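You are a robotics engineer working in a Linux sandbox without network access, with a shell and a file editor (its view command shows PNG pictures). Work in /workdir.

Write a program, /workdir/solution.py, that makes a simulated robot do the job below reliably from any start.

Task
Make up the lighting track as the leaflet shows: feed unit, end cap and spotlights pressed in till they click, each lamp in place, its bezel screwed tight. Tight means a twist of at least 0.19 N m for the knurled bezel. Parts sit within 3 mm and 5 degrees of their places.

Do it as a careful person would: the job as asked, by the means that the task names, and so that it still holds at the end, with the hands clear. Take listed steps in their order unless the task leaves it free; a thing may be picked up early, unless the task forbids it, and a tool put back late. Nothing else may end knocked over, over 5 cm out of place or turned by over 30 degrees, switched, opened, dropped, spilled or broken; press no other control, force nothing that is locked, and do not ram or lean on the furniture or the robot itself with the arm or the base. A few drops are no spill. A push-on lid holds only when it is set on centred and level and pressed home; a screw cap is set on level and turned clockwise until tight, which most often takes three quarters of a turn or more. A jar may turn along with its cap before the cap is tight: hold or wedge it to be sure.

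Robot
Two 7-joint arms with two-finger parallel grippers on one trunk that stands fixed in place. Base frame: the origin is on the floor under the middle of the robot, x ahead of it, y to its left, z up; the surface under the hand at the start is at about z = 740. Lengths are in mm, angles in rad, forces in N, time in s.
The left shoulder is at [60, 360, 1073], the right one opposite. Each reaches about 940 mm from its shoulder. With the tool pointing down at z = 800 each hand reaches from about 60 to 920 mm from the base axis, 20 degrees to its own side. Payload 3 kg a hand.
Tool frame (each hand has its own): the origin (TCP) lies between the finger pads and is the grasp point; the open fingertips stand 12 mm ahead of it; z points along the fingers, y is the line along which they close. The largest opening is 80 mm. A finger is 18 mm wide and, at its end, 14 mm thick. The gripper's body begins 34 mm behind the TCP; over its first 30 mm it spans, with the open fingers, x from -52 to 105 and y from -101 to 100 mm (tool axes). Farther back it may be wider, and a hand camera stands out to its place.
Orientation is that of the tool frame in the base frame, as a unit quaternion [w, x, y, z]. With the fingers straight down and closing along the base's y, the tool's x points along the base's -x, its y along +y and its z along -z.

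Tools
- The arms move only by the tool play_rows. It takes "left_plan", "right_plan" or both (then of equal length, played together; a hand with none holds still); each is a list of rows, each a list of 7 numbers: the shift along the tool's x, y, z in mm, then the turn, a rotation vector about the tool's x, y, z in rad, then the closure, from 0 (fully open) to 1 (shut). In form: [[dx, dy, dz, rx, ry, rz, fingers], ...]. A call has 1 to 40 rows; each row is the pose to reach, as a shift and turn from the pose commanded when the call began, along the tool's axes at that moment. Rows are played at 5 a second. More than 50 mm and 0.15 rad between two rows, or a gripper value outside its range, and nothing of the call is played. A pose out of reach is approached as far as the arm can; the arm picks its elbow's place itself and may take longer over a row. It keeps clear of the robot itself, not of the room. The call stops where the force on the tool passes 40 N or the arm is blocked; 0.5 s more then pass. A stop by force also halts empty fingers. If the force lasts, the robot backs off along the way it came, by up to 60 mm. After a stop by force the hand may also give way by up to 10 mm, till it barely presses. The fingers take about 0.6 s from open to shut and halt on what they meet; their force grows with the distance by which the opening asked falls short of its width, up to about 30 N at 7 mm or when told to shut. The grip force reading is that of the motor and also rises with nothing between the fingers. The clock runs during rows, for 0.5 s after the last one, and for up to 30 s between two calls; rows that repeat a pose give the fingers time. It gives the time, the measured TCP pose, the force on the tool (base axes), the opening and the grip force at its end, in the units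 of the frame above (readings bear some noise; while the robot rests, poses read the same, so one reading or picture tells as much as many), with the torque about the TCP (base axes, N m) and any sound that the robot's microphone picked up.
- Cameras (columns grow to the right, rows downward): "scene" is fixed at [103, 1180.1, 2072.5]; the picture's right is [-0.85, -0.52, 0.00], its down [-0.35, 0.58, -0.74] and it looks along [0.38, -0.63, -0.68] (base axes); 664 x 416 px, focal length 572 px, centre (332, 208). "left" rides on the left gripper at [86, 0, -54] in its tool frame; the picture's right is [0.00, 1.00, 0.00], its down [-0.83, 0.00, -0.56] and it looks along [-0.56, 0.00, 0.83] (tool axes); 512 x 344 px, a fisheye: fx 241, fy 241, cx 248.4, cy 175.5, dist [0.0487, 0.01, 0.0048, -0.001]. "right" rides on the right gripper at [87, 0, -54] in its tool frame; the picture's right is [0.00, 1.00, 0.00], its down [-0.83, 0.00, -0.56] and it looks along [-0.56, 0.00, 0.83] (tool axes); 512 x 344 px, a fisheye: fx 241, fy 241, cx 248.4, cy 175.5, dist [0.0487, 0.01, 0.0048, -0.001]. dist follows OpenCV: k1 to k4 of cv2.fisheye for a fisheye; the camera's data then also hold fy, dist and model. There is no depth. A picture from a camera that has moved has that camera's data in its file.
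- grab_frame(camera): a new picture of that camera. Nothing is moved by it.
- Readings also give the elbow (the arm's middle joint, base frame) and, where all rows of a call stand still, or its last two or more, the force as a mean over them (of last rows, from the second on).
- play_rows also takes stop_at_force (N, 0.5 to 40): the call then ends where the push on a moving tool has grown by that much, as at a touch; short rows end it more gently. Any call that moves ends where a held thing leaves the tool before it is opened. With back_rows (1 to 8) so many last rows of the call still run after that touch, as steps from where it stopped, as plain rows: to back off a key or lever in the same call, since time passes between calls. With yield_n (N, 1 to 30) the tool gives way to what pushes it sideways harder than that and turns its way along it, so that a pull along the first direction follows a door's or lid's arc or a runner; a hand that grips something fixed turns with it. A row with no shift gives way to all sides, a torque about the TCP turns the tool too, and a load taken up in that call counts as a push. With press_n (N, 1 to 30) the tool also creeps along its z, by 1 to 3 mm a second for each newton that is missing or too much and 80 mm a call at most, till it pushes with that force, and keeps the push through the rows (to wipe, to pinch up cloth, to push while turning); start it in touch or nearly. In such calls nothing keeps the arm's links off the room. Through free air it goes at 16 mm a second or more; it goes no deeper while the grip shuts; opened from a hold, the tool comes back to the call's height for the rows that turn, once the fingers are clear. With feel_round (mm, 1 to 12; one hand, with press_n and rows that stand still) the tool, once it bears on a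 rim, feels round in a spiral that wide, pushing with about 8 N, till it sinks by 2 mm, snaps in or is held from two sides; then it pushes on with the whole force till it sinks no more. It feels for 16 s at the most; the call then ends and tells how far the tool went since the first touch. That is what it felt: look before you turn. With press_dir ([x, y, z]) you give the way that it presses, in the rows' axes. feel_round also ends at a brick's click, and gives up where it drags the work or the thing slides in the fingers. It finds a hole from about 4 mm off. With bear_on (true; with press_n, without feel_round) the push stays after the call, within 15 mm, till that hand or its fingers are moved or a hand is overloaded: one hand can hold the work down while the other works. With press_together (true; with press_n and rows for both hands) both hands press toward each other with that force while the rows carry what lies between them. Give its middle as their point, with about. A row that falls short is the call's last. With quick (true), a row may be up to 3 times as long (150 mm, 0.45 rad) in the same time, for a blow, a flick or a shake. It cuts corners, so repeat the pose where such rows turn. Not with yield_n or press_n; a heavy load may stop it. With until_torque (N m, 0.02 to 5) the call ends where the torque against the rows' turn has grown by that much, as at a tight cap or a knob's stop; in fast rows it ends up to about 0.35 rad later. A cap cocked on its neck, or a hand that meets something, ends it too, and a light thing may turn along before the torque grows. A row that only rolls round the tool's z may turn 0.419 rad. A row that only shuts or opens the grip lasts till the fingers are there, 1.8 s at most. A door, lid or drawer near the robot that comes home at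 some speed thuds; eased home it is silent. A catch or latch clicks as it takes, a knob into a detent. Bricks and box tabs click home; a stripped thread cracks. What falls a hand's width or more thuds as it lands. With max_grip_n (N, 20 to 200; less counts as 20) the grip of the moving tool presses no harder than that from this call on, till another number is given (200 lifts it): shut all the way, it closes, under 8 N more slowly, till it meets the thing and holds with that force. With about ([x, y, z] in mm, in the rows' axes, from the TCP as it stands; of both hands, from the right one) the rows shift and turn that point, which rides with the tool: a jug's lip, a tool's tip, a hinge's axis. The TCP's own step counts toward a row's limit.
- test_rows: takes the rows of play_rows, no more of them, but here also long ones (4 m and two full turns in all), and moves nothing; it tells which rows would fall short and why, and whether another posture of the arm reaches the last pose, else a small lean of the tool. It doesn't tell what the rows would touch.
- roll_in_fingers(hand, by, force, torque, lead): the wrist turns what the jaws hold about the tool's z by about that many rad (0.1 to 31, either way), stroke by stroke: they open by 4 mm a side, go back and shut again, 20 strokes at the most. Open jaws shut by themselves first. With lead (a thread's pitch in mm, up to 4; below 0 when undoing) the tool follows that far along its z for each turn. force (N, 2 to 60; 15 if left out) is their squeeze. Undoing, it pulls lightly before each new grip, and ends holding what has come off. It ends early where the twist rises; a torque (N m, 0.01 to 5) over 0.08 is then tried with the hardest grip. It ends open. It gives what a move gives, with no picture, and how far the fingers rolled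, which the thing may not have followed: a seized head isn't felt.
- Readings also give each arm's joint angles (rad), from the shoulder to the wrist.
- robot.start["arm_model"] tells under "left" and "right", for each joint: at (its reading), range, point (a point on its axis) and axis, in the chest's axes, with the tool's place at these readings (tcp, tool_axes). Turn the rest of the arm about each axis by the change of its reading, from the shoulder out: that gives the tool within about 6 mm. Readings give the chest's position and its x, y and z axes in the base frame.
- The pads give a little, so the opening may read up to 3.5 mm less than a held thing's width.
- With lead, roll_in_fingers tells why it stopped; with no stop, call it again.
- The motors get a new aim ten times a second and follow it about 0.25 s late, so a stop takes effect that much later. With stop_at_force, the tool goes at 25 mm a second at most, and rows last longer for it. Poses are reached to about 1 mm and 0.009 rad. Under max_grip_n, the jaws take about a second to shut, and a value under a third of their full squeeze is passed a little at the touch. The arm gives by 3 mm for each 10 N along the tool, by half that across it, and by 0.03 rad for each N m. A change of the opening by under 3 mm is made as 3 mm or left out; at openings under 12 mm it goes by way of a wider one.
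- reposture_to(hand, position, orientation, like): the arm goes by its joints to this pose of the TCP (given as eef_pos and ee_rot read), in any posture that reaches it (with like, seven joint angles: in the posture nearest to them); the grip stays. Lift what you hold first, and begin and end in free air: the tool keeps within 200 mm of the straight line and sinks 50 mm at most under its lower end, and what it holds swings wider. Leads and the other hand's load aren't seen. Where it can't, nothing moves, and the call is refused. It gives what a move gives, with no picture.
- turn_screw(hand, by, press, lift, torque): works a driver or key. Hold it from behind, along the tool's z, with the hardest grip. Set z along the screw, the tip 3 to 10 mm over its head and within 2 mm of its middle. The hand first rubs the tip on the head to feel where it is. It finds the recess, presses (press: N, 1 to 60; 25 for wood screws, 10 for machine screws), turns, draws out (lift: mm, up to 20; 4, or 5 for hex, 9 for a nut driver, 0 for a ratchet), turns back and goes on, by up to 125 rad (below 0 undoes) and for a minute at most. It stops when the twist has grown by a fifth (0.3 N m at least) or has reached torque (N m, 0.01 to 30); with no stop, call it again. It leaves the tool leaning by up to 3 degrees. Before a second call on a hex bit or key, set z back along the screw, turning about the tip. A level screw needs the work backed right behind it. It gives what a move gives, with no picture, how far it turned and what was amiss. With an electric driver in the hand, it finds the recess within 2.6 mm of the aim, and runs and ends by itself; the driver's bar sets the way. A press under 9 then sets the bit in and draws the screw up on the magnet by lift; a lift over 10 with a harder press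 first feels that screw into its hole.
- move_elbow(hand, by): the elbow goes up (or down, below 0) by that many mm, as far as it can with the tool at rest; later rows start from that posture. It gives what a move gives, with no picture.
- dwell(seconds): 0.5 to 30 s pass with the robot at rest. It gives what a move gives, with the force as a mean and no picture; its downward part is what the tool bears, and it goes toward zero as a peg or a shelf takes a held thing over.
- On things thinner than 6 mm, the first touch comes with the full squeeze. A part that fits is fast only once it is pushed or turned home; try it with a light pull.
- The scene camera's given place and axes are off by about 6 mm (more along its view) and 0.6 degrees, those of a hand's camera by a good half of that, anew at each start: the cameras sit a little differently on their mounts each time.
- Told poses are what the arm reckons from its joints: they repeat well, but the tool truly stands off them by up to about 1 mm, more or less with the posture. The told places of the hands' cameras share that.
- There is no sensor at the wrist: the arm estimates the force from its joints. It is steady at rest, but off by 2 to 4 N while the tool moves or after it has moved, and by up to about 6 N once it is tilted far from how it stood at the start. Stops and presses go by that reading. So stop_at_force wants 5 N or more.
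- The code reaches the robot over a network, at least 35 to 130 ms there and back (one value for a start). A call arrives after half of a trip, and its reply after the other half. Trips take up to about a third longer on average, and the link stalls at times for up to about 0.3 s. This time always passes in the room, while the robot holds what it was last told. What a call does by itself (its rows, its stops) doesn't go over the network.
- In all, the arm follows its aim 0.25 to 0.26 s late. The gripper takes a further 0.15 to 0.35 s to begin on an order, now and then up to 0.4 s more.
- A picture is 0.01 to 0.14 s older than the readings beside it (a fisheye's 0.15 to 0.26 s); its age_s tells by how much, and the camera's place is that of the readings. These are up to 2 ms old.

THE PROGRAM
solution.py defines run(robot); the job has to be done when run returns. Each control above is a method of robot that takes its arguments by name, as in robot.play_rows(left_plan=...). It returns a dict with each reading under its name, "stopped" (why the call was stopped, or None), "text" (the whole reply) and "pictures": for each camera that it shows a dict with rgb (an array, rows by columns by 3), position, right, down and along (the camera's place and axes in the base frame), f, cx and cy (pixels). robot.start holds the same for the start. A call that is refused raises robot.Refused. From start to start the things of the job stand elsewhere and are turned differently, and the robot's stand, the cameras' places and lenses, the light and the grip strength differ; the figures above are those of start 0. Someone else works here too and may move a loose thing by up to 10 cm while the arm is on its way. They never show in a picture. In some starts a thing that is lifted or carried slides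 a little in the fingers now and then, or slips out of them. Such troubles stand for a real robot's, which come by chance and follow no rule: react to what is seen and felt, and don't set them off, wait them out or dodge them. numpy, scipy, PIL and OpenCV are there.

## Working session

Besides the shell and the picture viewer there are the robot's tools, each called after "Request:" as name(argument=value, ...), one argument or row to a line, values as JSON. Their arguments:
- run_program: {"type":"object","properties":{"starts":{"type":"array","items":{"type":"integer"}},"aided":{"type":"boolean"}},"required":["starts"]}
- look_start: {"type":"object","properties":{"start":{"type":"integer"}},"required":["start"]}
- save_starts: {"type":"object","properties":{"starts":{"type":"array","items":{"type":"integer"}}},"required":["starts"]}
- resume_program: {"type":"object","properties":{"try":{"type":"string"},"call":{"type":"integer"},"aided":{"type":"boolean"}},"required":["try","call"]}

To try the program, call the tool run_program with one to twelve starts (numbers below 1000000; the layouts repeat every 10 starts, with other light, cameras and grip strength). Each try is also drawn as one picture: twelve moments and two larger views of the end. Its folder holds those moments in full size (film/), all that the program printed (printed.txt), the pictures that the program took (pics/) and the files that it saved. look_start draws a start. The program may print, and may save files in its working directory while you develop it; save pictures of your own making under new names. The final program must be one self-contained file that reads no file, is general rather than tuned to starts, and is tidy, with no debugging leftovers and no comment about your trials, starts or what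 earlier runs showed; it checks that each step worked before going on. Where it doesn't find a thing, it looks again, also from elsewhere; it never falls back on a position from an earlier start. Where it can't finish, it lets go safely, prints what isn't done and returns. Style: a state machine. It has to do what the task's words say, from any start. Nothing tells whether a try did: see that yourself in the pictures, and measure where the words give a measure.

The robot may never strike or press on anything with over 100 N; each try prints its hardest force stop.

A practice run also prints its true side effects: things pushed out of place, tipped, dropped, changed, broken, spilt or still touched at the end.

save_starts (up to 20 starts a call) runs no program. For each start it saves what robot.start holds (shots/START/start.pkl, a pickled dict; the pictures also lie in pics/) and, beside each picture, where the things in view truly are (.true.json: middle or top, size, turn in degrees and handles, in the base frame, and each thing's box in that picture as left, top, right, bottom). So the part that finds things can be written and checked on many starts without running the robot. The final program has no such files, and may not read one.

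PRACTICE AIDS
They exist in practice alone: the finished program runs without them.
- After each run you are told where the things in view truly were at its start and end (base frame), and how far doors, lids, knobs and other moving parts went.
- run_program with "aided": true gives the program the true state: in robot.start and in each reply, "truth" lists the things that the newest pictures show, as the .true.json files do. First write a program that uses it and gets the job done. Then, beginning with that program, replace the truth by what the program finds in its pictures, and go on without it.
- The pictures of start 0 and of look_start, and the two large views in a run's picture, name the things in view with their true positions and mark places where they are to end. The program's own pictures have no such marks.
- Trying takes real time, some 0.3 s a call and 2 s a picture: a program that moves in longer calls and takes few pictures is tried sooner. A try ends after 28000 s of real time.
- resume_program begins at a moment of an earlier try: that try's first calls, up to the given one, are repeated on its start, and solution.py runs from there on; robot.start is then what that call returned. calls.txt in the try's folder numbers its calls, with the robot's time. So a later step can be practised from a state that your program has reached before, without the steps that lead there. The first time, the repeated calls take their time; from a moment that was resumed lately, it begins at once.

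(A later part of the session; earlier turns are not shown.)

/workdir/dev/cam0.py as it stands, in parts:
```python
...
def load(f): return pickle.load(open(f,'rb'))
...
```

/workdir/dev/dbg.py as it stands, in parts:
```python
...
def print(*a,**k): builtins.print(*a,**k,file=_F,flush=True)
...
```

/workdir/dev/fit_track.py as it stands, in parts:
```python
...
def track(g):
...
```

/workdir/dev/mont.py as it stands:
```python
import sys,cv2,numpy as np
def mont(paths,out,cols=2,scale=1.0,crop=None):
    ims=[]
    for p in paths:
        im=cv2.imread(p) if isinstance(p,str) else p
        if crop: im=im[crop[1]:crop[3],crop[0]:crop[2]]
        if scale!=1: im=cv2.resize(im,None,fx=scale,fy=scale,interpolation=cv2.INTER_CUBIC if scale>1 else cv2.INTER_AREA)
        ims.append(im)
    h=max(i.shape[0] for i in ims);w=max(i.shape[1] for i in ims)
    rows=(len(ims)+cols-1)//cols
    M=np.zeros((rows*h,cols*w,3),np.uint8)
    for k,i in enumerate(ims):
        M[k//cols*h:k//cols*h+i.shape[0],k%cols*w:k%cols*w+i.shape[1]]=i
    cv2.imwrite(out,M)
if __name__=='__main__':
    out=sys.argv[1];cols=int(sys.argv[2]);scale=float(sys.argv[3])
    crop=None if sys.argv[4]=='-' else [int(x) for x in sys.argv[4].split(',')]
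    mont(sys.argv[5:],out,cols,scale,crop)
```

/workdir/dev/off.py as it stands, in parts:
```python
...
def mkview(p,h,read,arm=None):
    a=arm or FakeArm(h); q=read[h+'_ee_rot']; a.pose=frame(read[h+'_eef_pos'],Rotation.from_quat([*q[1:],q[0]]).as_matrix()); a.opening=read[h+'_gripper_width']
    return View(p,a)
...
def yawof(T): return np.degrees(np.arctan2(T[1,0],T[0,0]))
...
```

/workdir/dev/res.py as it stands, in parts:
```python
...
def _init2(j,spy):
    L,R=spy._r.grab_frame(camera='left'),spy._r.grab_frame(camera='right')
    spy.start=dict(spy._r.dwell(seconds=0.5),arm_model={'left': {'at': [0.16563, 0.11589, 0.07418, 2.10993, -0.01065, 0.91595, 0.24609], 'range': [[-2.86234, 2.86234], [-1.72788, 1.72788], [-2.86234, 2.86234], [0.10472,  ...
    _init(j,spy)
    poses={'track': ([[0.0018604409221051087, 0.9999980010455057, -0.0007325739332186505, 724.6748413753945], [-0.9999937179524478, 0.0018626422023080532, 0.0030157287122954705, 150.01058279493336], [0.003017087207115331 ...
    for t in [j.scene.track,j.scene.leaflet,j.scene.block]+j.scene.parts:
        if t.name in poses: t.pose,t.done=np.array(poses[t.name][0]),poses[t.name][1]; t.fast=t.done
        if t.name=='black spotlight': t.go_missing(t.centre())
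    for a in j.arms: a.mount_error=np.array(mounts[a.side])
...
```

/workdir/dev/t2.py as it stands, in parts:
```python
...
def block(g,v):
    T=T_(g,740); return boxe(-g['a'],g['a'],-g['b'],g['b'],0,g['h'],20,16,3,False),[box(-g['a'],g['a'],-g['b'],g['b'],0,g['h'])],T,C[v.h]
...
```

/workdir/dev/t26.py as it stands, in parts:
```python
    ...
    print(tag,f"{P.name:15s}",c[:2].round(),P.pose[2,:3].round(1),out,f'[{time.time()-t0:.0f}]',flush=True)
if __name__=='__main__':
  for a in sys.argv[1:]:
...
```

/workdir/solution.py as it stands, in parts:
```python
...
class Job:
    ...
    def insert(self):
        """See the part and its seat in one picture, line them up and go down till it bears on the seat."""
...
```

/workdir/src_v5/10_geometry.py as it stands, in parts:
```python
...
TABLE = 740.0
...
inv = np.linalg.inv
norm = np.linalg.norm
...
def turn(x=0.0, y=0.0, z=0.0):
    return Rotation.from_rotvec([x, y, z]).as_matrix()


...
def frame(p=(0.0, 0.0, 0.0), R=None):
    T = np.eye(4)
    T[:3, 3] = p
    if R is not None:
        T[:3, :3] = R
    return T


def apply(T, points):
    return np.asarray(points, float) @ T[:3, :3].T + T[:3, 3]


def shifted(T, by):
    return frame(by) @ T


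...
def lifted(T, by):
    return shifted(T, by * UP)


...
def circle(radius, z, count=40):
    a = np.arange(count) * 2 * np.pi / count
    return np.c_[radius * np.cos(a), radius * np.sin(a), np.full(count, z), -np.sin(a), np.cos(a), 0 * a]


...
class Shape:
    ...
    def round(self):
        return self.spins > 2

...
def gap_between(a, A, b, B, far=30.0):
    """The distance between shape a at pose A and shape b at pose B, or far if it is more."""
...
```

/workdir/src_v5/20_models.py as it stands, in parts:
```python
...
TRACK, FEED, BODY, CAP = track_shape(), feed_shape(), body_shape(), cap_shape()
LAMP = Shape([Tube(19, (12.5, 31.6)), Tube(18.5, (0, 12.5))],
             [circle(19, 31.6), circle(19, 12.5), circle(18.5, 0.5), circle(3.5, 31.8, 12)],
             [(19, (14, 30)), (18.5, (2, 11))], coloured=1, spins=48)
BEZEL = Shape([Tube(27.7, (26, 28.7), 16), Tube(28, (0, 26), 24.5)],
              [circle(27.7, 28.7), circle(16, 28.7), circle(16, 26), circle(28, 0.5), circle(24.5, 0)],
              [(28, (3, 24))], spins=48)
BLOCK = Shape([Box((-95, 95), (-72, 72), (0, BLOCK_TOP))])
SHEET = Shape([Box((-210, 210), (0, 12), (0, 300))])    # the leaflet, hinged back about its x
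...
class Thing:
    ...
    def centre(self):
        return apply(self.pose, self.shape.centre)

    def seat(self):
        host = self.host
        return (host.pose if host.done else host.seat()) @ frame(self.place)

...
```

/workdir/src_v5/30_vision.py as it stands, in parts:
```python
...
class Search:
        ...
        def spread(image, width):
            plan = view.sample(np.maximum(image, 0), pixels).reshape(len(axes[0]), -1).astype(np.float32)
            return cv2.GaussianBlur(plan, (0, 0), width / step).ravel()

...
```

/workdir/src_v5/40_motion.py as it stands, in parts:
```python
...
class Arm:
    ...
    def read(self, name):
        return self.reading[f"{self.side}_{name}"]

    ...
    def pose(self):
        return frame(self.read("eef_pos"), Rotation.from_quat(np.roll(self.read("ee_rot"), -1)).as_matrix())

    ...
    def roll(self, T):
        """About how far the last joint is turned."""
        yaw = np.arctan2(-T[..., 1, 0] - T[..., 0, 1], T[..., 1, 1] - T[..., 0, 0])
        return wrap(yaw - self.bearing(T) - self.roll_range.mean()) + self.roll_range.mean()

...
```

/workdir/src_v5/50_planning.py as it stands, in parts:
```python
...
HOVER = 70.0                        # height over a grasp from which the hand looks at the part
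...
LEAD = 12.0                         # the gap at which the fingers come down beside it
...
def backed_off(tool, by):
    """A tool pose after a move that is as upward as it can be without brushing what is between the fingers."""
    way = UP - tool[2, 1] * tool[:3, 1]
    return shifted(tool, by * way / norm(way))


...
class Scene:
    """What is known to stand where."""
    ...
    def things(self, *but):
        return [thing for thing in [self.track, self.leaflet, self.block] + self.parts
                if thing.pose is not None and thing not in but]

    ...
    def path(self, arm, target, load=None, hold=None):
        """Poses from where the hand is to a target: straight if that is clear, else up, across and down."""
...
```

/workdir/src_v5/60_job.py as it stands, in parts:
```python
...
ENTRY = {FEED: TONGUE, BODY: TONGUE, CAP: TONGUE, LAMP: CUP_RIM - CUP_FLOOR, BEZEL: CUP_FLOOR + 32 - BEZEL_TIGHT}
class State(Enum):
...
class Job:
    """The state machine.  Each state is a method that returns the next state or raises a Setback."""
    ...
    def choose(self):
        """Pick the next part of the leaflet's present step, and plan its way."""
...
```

```bash
cd /workdir && for t in 14 17 19; do echo "== t$t"; head -c 1500 dev/t$t.py; echo; done
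```

```text
== t14
exec(open('/workdir/dev/drops.py').read())
rng=np.random.default_rng(0); res=[]
for pat in sys.argv[2:]:
  known={}
  for d in drops('015_start'+pat):
    L=[rec(d['run'],n) for n in d['ns'][2:]]; views=[l[0] for l in L]; S=L[0][2]; P=L[0][1]['P']
    for p in S.parts:
        if p.name in known: p.pose=known[p.name]
    t=min((t for t in L[-1][1]['truth'] if KIND.get(t['name']) is P.shape),key=lambda t:norm(d['c']-t['centre'])); c=np.array(t['centre'])
    t0=time.time(); G=Sighting(views,P,S.things(P)); near=np.r_[c[:2]+rng.normal(0,12,2),765]
    b=G.blob(near); T,q=G.best(near,[P.seat()] if not P.shape.round else []); known[P.name]=T
    e=apply(T,P.shape.centre)-c; tilt=np.degrees(np.arccos(np.clip(T[2,2],-1,1)))
    k=1 if P.shape is CAP else 2; dy=0 if P.shape.round else np.degrees(wrap(k*np.radians(yawof(T)-t['yaw']))/k)
    bad=norm(e)>4 or abs(tilt-t['tilt'])>5 or abs(dy)>6
    print(d['run'][-2:],d['ns'][2],f"{d['name']:16s} q{q:.2f} blob{norm(b-c):.0f} e{np.round(e,1)} tilt{tilt:.0f}/{t['tilt']} yaw{dy:.0f} {time.time()-t0:.0f}s",'BAD' if bad else '',flush=True)
    res.append((d,T,q))
pickle.dump(res,open(sys.argv[1],'wb'))

== t17
exec(open('/workdir/dev/off.py').read())
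rng=np.random.default_rng(1)
for run in sys.argv[1:]:
  for f in sorted(glob.glob(f'/workdir/runs/{run}/v*.pkl')):
    r=pickle.load(open(f,'rb'))
    if r['hold'] is None or r['state'] not in('insert','set_down'): continue
    v,r,S=rec(f.split('/')[-2],int(f[-7:-4])); p=r['P']; tool=v.tool; T0=tool@r['hold']
    A,q0,_=fit_edges([v],p.shape,T0,(2.5,.7,2.5,.01,.04,0 if p.shape.round else .05),(),(6,4,3,2,2),tool[:3,:3],tool[:3,3])
    t=min((t for t in r['truth'] if KIND.get(t['name']) is p.shape),key=lambda t:norm(apply(A,p.shape.centre)-t['centre']))
    def err(T): return f"{norm((apply(T,p.shape.centre)-t['centre'])[:2]):.1f}/{np.degrees(np.arccos(min(1,T[2,2])))-t['tilt']:.0f}"
    t0=time.time(); B,q=fit_held(v,p.shape,T0); out=f"{f[-11:-9]} {f[-7:-4]} {p.name:16s} q{q0:.2f} {err(A)} | q{q:.2f} {err(B)} [{time.time()-t0:.0f}]"
    for k in range(2):
        d=np.r_[rng.uniform(-6,6),0,-rng.uniform(0,10),0,rng.uniform(-.25,.25),0]
        B,q=fit_held(v,p.shape,nudged(T0,tool[:3,3],tool[:3,:3],d)); out+=f" | q{q:.2f} {err(B)}"
    print(out,flush=True)

== t19
exec(open('/workdir/dev/drops.py').read())
# negative test: look for parts that are not there
rng=np.random.default_rng(0)
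res=pickle.load(open(sys.argv[1],'rb'))
for d,T,q in res[::3]:
    L=[rec(d['run'],n) for n in d['ns'][2:]]; views=[l[0] for l in L]; S=L[0][2]; P=L[0][1]['P']
    for d2,T2,q2 in res:
        if d2['run']==d['run'] and d2['ns'][2]<=d['ns'][2]: next(p for p in S.parts if p.name==d2['name']).pose=T2
    out=f"{d['run'][-2:]}:{d['ns'][2]} {d['name']:15s}"
    far=[p for p in S.parts if p.pose is not None and norm(p.centre()[:2]-d['c'][:2])>160 and p.colour in('black','white','grey')]
    for p in rng.permutation(far)[:3]:
        near=np.r_[d['c'][:2]+rng.normal(0,25,2),765]
        T2,q2=Sighting(views,p,S.things(p)).best(near,[p.seat()]); out+=f" | {p.name} {q2:.2f}"
    print(out,flush=True)
```

```bash
cd /workdir && cat > dev/t33.py <<'E'
exec(open('/workdir/dev/off.py').read())
seen={}
for d in sorted(glob.glob('/workdir/runs/017_*')+glob.glob('/workdir/runs/02[015]_*')):
    n=int(d.split('start')[1])%10
    if n in seen: continue
    fs=sorted(glob.glob(d+'/v*.pkl'))
    for f in fs:
        r=pickle.load(open(f,'rb'))
        if r['state']=='approach': break
    P=r['poses']; seen[n]={k:v[0] for k,v in P.items()}
pickle.dump(seen,open('/workdir/dev/layouts.pkl','wb'))
for n in sorted(seen):
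    P=seen[n]; t=P['track']; rel=lambda k: (P[k][:2,3]-t[:2,3]).round().astype(int).tolist() if k in P else None
    print(n,t[:2,3].round(),'leaf',rel('leaflet'),round(yawof(P['leaflet'])),'block',rel('block'),round(yawof(P['block'])),'cap',rel('end cap'),'L',[rel(c+' lamp') for c in('orange','pink','green')],'B',[rel(c+' bezel') for c in('black','white','gold')])
P=seen[0]
for k in('feed unit','black spotlight','white spotlight','gold spotlight','end cap','orange lamp','black bezel'): print(k,(inv(P['block'])@P[k])[:3,3].round(1),P[k][2,3],round(yawof(P[k])))
E
python3 dev/t33.py
```

```text
0 [725. 150.] leaf [252, -64] -89 block [134, 289] 89 cap [-26, -220] L [[-65, -382], [-46, -450], [-112, -189]] B [[60, -475], [35, -324], [151, -133]]
1 [726. 150.] leaf [229, -22] -106 block [-18, 353] 111 cap [118, -151] L [[-130, -288], [-24, -378], [-50, -216]] B [[5, -469], [-22, -296], [85, -287]]
2 [725. 149.] leaf [196, -117] -104 block [86, 330] 60 cap [81, -103] L [[-126, -225], [-63, -400], [-25, -257]] B [[92, -433], [83, -346], [77, -227]]
3 [724. 250.] leaf [181, 63] -108 block [-38, 342] 127 cap [83, -117] L [[-77, -277], [-58, -392], [1, -299]] B [[82, -455], [81, -351], [93, -255]]
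4 [725. 151.] leaf [210, -49] -109 block [79, 317] 60 cap [-54, -146] L [[-109, -225], [-73, -439], [-11, -296]] B [[49, -419], [81, -333], [84, -253]]
5 [726. 151.] leaf [173, -81] -95 block [-56, 360] 75 cap [86, -55] L [[-57, -350], [8, -387], [-101, -257]] B [[117, -414], [80, -337], [93, -239]]
6 [725. 349.] leaf [289, -128] -97 block [-96, 265] 57 cap [-50, -219] L [[-78, -338], [-56, -424], [-137, -251]] B [[81, -454], [20, -360], [183, -151]]
7 [725. 150.] leaf [199, -38] -85 block [149, 318] 75 cap [98, -141] L [[-117, -288], [-123, -431], [-44, -272]] B [[74, -462], [32, -363], [36, -246]]
8 [725. 149.] leaf [314, -82] -75 block [59, 290] 69 cap [107, -58] L [[-42, -350], [-69, -427], [-116, -284]] B [[187, -300], [74, -371], [70, -249]]
9 [723. 150.] leaf [263, 96] -84 block [106, 248] 120 cap [98, -24] L [[-34, -351], [-114, -320], [-137, -250]] B [[151, -387], [37, -388], [47, -280]]
feed unit [-49.   41.3  22. ] 762.0 89
black spotlight [ 49.5 -44.6  22. ] 762.0 87
white spotlight [44.8 44.6 22. ] 762.0 90
gold spotlight [-49.5 -43.   22. ] 761.9999999999999 90
end cap [-512.2  148.1   15. ] 755.0 -116
orange lamp [-675.4  182.7    0. ] 740.0 0
black bezel [-765.1   55.3    0. ] 740.0 0
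```

```bash
cd /workdir && cat > dev/dry.py <<'E'
exec(open('/workdir/dev/off.py').read())
from multiprocessing import Pool
class Fake:
    Refused=Exception
    def __init__(s): s.start=pickle.load(open('/workdir/shots/0/start.pkl','rb'))
def put(arm,T,opening=None):
    r=dict(arm.reading); q=Rotation.from_matrix(T[:3,:3]).as_quat()
    r[arm.side+'_eef_pos']=T[:3,3].tolist(); r[arm.side+'_ee_rot']=np.roll(q,1).tolist()
    if opening is not None: r[arm.side+'_gripper_width']=opening; arm.closure=1-opening/80
    arm.reading=r
LEAF0=pickle.load(open('/workdir/dev/layouts.pkl','rb'))[0]['leaflet']
def layout(S,rng):
    u=rng.uniform; y0=rng.choice([150,150,150,150,250,350]); o=np.array([725,y0,TABLE])
    S.track.pose=frame(o,turn(z=-np.pi/2))
    while True:
        S.leaflet.pose=frame(o+(u(170,320),u(-130,100),0),turn(z=np.radians(u(-20,20)))@LEAF0[:3,:3])
        S.block.pose=frame(o+(u(-100,150),u(245,365),0),turn(z=np.radians(90+u(-38,38))))
        if gap_between(BLOCK,S.block.pose,TRACK,S.track.pose)>3 and gap_between(BLOCK,S.block.pose,SHEET,S.leaflet.pose)>25 and norm(S.block.pose[:2,3]-(60,360))<830: break
    P={p.name:p for p in S.parts}
    for n,xy in(('feed unit',(-48,43)),('black spotlight',(48,-43)),('white spotlight',(48,43)),('gold spotlight',(-48,-43))): P[n].pose=S.block.pose@frame((*xy,22))
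    R={'end cap':(-60,120,-225,-20),'orange lamp':(-135,-30,-385,-220),'pink lamp':(-125,10,-455,-315),'green lamp':(-140,5,-300,-185),
       'black bezel':(0,190,-480,-295),'white bezel':(-25,90,-390,-290),'gold bezel':(30,190,-290,-130)}
    while True:
        for n in R: P[n].pose=None
        for n,(a,b,c,d) in R.items():
            for _ in range(200):
                T=frame(o+(u(a,b),u(c,d),15*(n=='end cap')),turn(z=np.radians(-90+u(-35,35))))
                if all(gap_between(P[n].shape,T,t.shape,t.pose,60)>(12 if t is S.track else 28) for t in S.things()): P[n].pose=T; break
        if all(P[n].pose is not None for n in R): break
def nudge(S,rng,p):
    for _ in range(50):
        a=rng.uniform(0,7); T=shifted(p.pose,rng.uniform(30,100)*np.array([np.cos(a),np.sin(a),0]))
        if all(gap_between(p.shape,T,t.shape,t.pose,60)>8 for t in S.things(p)): p.pose=T; return True
def one(seed,verbose=False):
    rng=np.random.default_rng(seed); j=Job(Fake()); S=j.scene; layout(S,rng); t0=time.time()
    for a in j.arms: put(a,a.home,80); a.parked=True
    notes=[]; order=[]; true={}; when=rng.integers(0,22); n=0
    def go(arm,T):
        for o in j.arms:
            if o is not arm and not o.parked: S.path(o,o.home); put(o,o.home); o.parked=True
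        arm.parked=False; S.path(arm,T,None if j.hold is None else j.part,j.hold); put(arm,T)
    for it in range(200):
        for p in S.parts:
            if p.pose is not None: true[p.name]=p.pose
        try:
            st=j.choose(); p,P=j.part,j.plan
            if st is State.FINISH: break
            if st is State.SEARCH: p.pose,p.tumbled=true[p.name],True; continue
            if st is State.SHOVE:
                notes.append(f'shove {p.name} at{p.centre()[:2].round()}'); put(P.arm,P.arm.pose,0); go(P.arm,lifted(P.start,HOVER)); put(P.arm,P.arm.pose,80)
                p.pose=shifted(p.pose,P.shift*(1 if P.drags else 1-LEAD/norm(P.shift))); p.relays+=1; p.tumbled=True; continue
            put(P.arm,P.arm.pose,float(spread(P.width))); go(P.arm,backed_off(p.pose@P.grip,HOVER)); n+=1
            if n==when and p.shape in(LAMP,BEZEL,CAP) and nudge(S,rng,p): notes.append(f'(moved {p.name} to{p.centre()[:2].round()})'); continue
            if verbose: print(p.name,P.arm.side,P.final,round(P.cost,2),p.centre().round(),P.goal[:3,3].round())
            put(P.arm,p.pose@P.grip,P.width); j.hold=inv(P.grip); was=p.pose; p.pose=None
            try: go(P.arm,lifted(P.goal@P.grip,ENTRY[p.shape]+20 if P.final else 45))
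            except Setback: p.pose=was; raise
            finally: j.hold=None
            put(P.arm,backed_off(P.goal@P.grip,HOVER),float(spread(P.width)))
            if P.final: p.pose=p.seat(); p.done=True; order.append(p.step)
            else: p.pose=P.goal; p.relays+=1; p.tumbled=False
            if P.cost>3.5: notes.append(f'cost{P.cost:.1f} {p.name}')
        except Setback as e:
            j.part.setbacks+=1; notes.append(f'{j.part.name} at{true[j.part.name][:2,3].round()}: {e}')
    left=[p.name for p in S.parts if not p.done]
    return f"{seed} y{S.track.pose[1,3]:.0f} {'FAIL'+str(left) if left else 'ORDER' if order!=sorted(order) else 'ok'} relays{sum(p.relays for p in S.parts)} {time.time()-t0:.0f}s {list(dict.fromkeys(notes))}"
if __name__=='__main__':
    if len(sys.argv)==2: print(one(int(sys.argv[1]),True))
    else:
        with Pool(2) as p:
            for r in p.imap(one,range(int(sys.argv[1]),int(sys.argv[2]))): print(r,flush=True)
E
export OMP_NUM_THREADS=1 OPENBLAS_NUM_THREADS=1; time python3 dev/dry.py 0 && (nohup python3 dev/dry.py 1 101 > v/dry1.txt 2>&1 &) ; sleep 420; cat v/dry1.txt | cut -c1-300
```

```text
feed unit left True 1.3 [757. 619. 778.] [725. 505. 776.]
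end cap left True 0.09 [789. 254. 754.] [725. 164. 776.]
gold bezel left False 1.71 [779. 132. 754.] [560. 200. 740.]
white spotlight left True 0.04 [743. 714. 806.] [725. 325. 776.]
gold spotlight left True 0.86 [842. 632. 806.] [725. 235. 776.]
black spotlight left True 1.54 [828. 727. 806.] [725. 415. 776.]
pink lamp left True 0.01 [720.  26. 756.] [725. 325. 868.]
orange lamp left True 0.01 [631. -13. 756.] [725. 415. 868.]
green lamp left True 0.05 [668.  87. 756.] [725. 235. 868.]
gold bezel left True 0.01 [560. 200. 754.] [725. 235. 876.]
black bezel right False 1.82 [789. -58. 754.] [640.   0. 740.]
black bezel left True 0.01 [640.   0. 754.] [725. 415. 876.]
white bezel left False 2.06 [796.  39. 754.] [660.  20. 740.]
white bezel left True 0.1 [659.  54. 754.] [725. 325. 876.]
0 y350 ok relays3 68s ['(moved white bezel to[659.  54.])']
1 y150 ok relays4 72s ['(moved gold bezel to[499. 157.])']
2 y350 FAIL['black bezel'] relays2 66s ['black bezel at[893.  -4.]: no grasp is in reach and clear']
3 y250 FAIL['gold bezel'] relays3 66s ['gold bezel at[902.  -7.]: no grasp is in reach and clear']
4 y250 ok relays2 30s ['cost4.5 gold bezel']
5 y250 ok relays5 49s ['cost6.2 gold bezel']
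6 y150 ok relays4 50s ['(moved gold bezel to[626.  21.])']
7 y350 ok relays4 42s ['(moved black bezel to[593.  23.])']
8 y250 ok relays3 44s ['(moved orange lamp to[552. -93.])']
9 y150 ok relays5 53s ['cost4.7 gold bezel']
10 y250 ok relays3 39s []
11 y150 ok relays3 42s ['(moved end cap to[835.  66.])']
12 y150 ok relays5 78s ['cost5.9 gold bezel']
13 y350 ok relays3 35s []
14 y150 ok relays5 50s ['cost4.6 gold bezel']
15 y350 ok relays3 36s []
real	1m8.161s
user	1m7.656s
sys	0m0.130s
```

```bash
cd /workdir && cat > dev/dryplot.py <<'E'
import sys; sys.argv,args=sys.argv[:1],sys.argv[1:]; __name__='x'
exec(open('/workdir/dev/dry.py').read())
def plot(S,title):
    im=np.full((330,520,3),255,np.uint8); px=lambda q:np.c_[(800-q[:,1])*.4,(1150-q[:,0])*.4].astype(np.int32)
    C={'black':(0,0,0),'white':(200,200,200),'gold':(0,170,220),'grey':(120,120,120),'orange':(0,110,255),'pink':(200,100,255),'green':(0,170,0),'wood':(150,200,230)}
    for t in S.things(): cv2.fillConvexPoly(im,cv2.convexHull(px(apply(t.pose,t.shape.hull))),C[t.colour])
    for y in(360,-360): cv2.circle(im,tuple(map(int,px(np.array([[60,y]]))[0])),int(890*.4),(255,0,0))
    cv2.putText(im,title,(5,20),0,.6,(0,0,255),2); return im
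ims=[]
for a in args:
    S=Scene()
    if a[0]=='L':
        for t in [S.track,S.leaflet,S.block]+S.parts: t.pose=pickle.load(open('/workdir/dev/layouts.pkl','rb'))[int(a[1:])].get(t.name)
    else: layout(S,np.random.default_rng(int(a)))
    ims.append(plot(S,a)); print(a,[round(gap_between(p.shape,p.pose,SHEET,S.leaflet.pose,200)) for p in S.parts if p.shape in(BEZEL,CAP)])
mont(ims,'/workdir/v/m1.png',3)
E
export OMP_NUM_THREADS=1 OPENBLAS_NUM_THREADS=1; python3 dev/dryplot.py 2 3 5 L0 L3 L5 L6 L8 L2; python3 dev/dryplot.py L1 L4 L7 L9 2 3 5 L0 L3 | head -4; python3 dev/dryplot.py 2 3 5 L0 L3 L5 >/dev/null
```

```text
2 [79, 174, 200, 91]
3 [45, 200, 199, 57]
5 [200, 200, 200, 88]
L0 [200, 200, 199, 74]
L3 [12, 200, 187, 92]
L5 [66, 102, 61, 39]
L6 [200, 189, 200, 75]
L8 [174, 151, 200, 200]
L2 [96, 97, 39, 61]
L1 [54, 200, 178, 79]
L4 [192, 166, 76, 28]
L7 [90, 200, 189, 152]
L9 [156, 200, 200, 200]
```

View /workdir/v/m1.png

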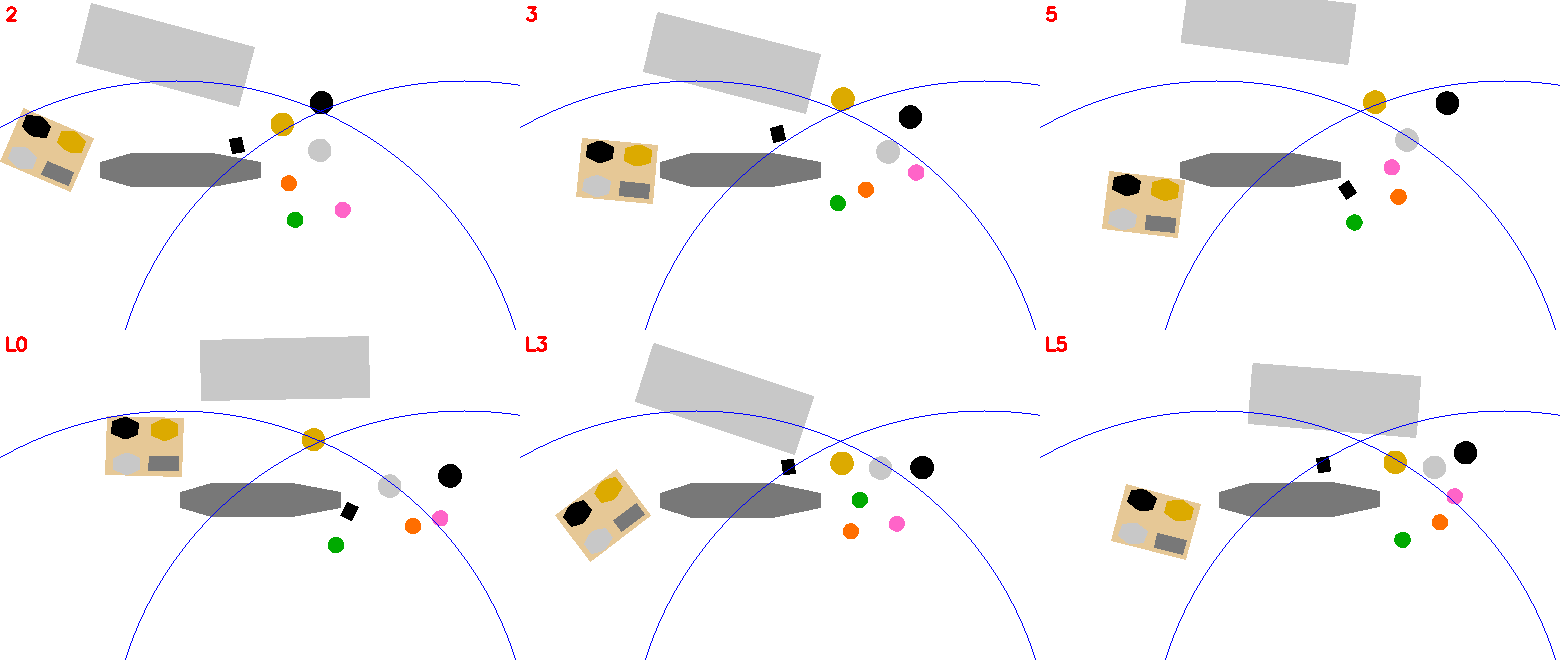

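```bash
cd /workdir && while pgrep -f dev/dry.py >/dev/null; do sleep 10; done; grep -c " ok " v/dry1.txt; grep -v " ok " v/dry1.txt | cut -c1-330; echo; grep " ok " v/dry1.txt | grep "shove\|: " | cut -c1-260
```

```text
Still running in the background as job /tmp/bash_jobs.1000/1e619635e3cf (pid 8223).
```

```bash
cd /workdir; cmp solution.py dev/final_v5.py && echo "solution is the tested file"; ps -eo pid,etime,args | grep "dry.py" | grep -v grep | cut -c1-120; wc -l v/dry1.txt; grep -c " ok " v/dry1.txt; grep -v " ok " v/dry1.txt | cut -c1-330; echo; grep " ok " v/dry1.txt | grep "shove\|: " | cut -c1-260
```

```text
solution is the tested file
100 v/dry1.txt
89
2 y350 FAIL['black bezel'] relays2 66s ['black bezel at[893.  -4.]: no grasp is in reach and clear']
3 y250 FAIL['gold bezel'] relays3 66s ['gold bezel at[902.  -7.]: no grasp is in reach and clear']
34 y150 FAIL['gold bezel'] relays2 75s ['gold bezel at[911. -49.]: no grasp is in reach and clear']
44 y250 FAIL['gold bezel'] relays2 59s ['(moved end cap to[883. 108.])', 'cost3.5 end cap', 'gold bezel at[901.  13.]: no grasp is in reach and clear']
45 y350 FAIL['black bezel'] relays1 53s ['black bezel at[894. -20.]: no grasp is in reach and clear']
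53 y250 FAIL['gold bezel'] relays3 57s ['gold bezel at[901.  38.]: no grasp is in reach and clear']
59 y250 FAIL['gold bezel'] relays2 50s ['(moved white bezel to[680. -31.])', 'gold bezel at[893.  18.]: no grasp is in reach and clear']
71 y350 FAIL['black bezel'] relays2 83s ['black bezel at[905.  34.]: no grasp is in reach and clear']
78 y250 FAIL['gold bezel'] relays3 85s ['(moved pink lamp to[674.  12.])', 'gold bezel at[896.   2.]: no grasp is in reach and clear']
83 y250 FAIL['gold bezel'] relays2 59s ['(moved orange lamp to[ 606. -103.])', 'gold bezel at[905. -12.]: no grasp is in reach and clear']
97 y150 FAIL['gold bezel'] relays5 76s ['(moved black bezel to[ 673. -268.])', 'gold bezel at[913. -52.]: no grasp is in reach and clear']

30 y150 ok relays4 94s ['shove gold bezel at[909. -67.]']
```

```bash
cd /workdir && ls runs/026_start1110/film | tail -4 && python3 - <<'E'
import glob,cv2,sys,numpy as np
sys.path.insert(0,'dev'); from mont import mont
ims=[]
for d in sorted(glob.glob('runs/024_*'))+sorted(glob.glob('runs/026_*')):
    f=[x for x in sorted(glob.glob(d+'/film/*.png')) if x.split('/')[-1][0].isdigit()][-1]
    im=cv2.imread(f); h,w=im.shape[:2]
    im=cv2.resize(im[int(.28*h):int(.85*h),int(.36*w):int(.57*w)],(176,300),interpolation=cv2.INTER_CUBIC)
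    cv2.putText(im,d.split('start')[1],(4,18),0,.6,(0,255,255),2); ims.append(im)
print(f,h,w); mont(ims,'v/m1.png',8)
E
cat runs/024_*/printed.txt runs/026_*/printed.txt | sed 's/^[a-z ]*: //' | sort | uniq -c; grep -l slipped runs/024_*/printed.txt runs/026_*/printed.txt | wc -l
grep -n -i "open(\|pickle\|truth\|debug\|trial\|start [0-9]" solution.py; for d in runs/024_* runs/026_*; do cmp -s $d/solution.py solution.py || echo "differs $d"; done
```

```text
08_441s.png
09_549s.png
10_759s.png
11_927s.png
runs/026_start9918/film/11_929s.png 400 640
     22 The track is made up.
      1 it doesn't click
      1 it doesn't show on its seat
     13 it has slipped out of the fingers
      3 it is stuck 9 mm over its seat
      4 it isn't where it was
      2 the fingers closed to 0 mm
7
```

View /workdir/v/m1.png

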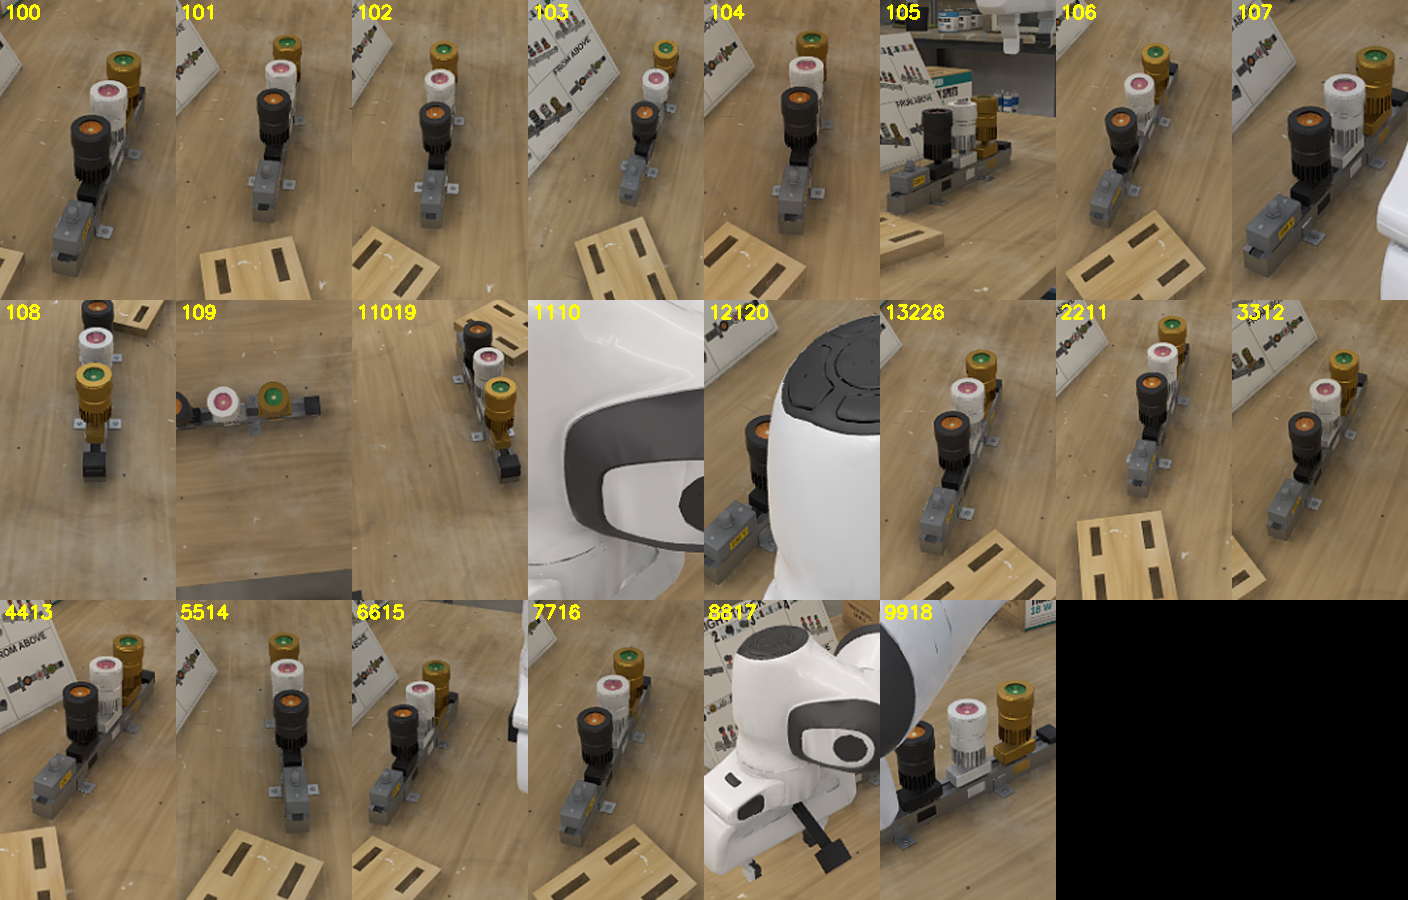

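```bash
cd /workdir && python3 dev/mont.py v/m1.png 3 1.0 - $(for s in 1110 12120 8817; do ls runs/026_start$s/pics/*.png | tail -1; done); for d in runs/026_*; do grep -c roll_in $d/calls.txt; done | tr '\n' ' '; cmp solution.py dev/final_v5.py && echo same
```

```text
6 6 6 6 6 6 6 6 6 6 6 6 same
```

View /workdir/v/m1.png

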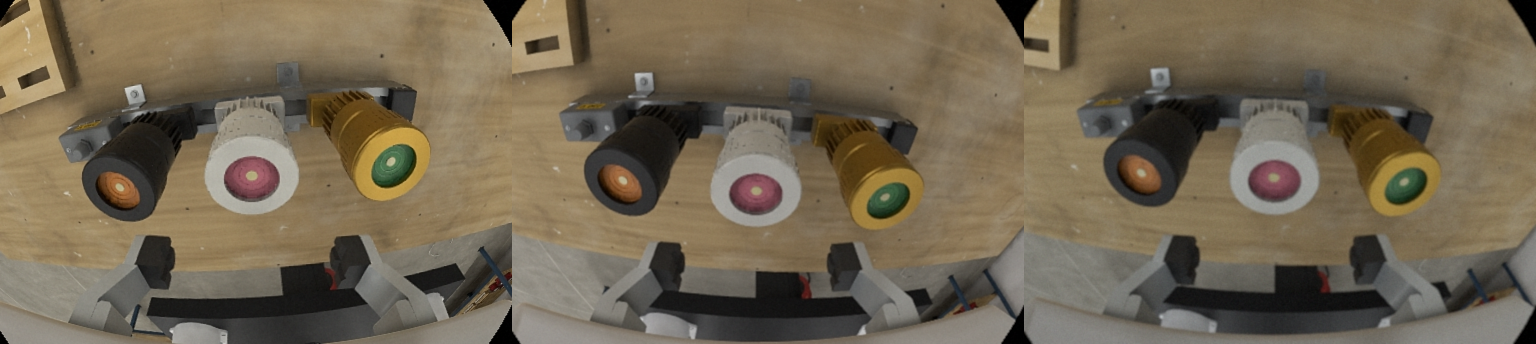

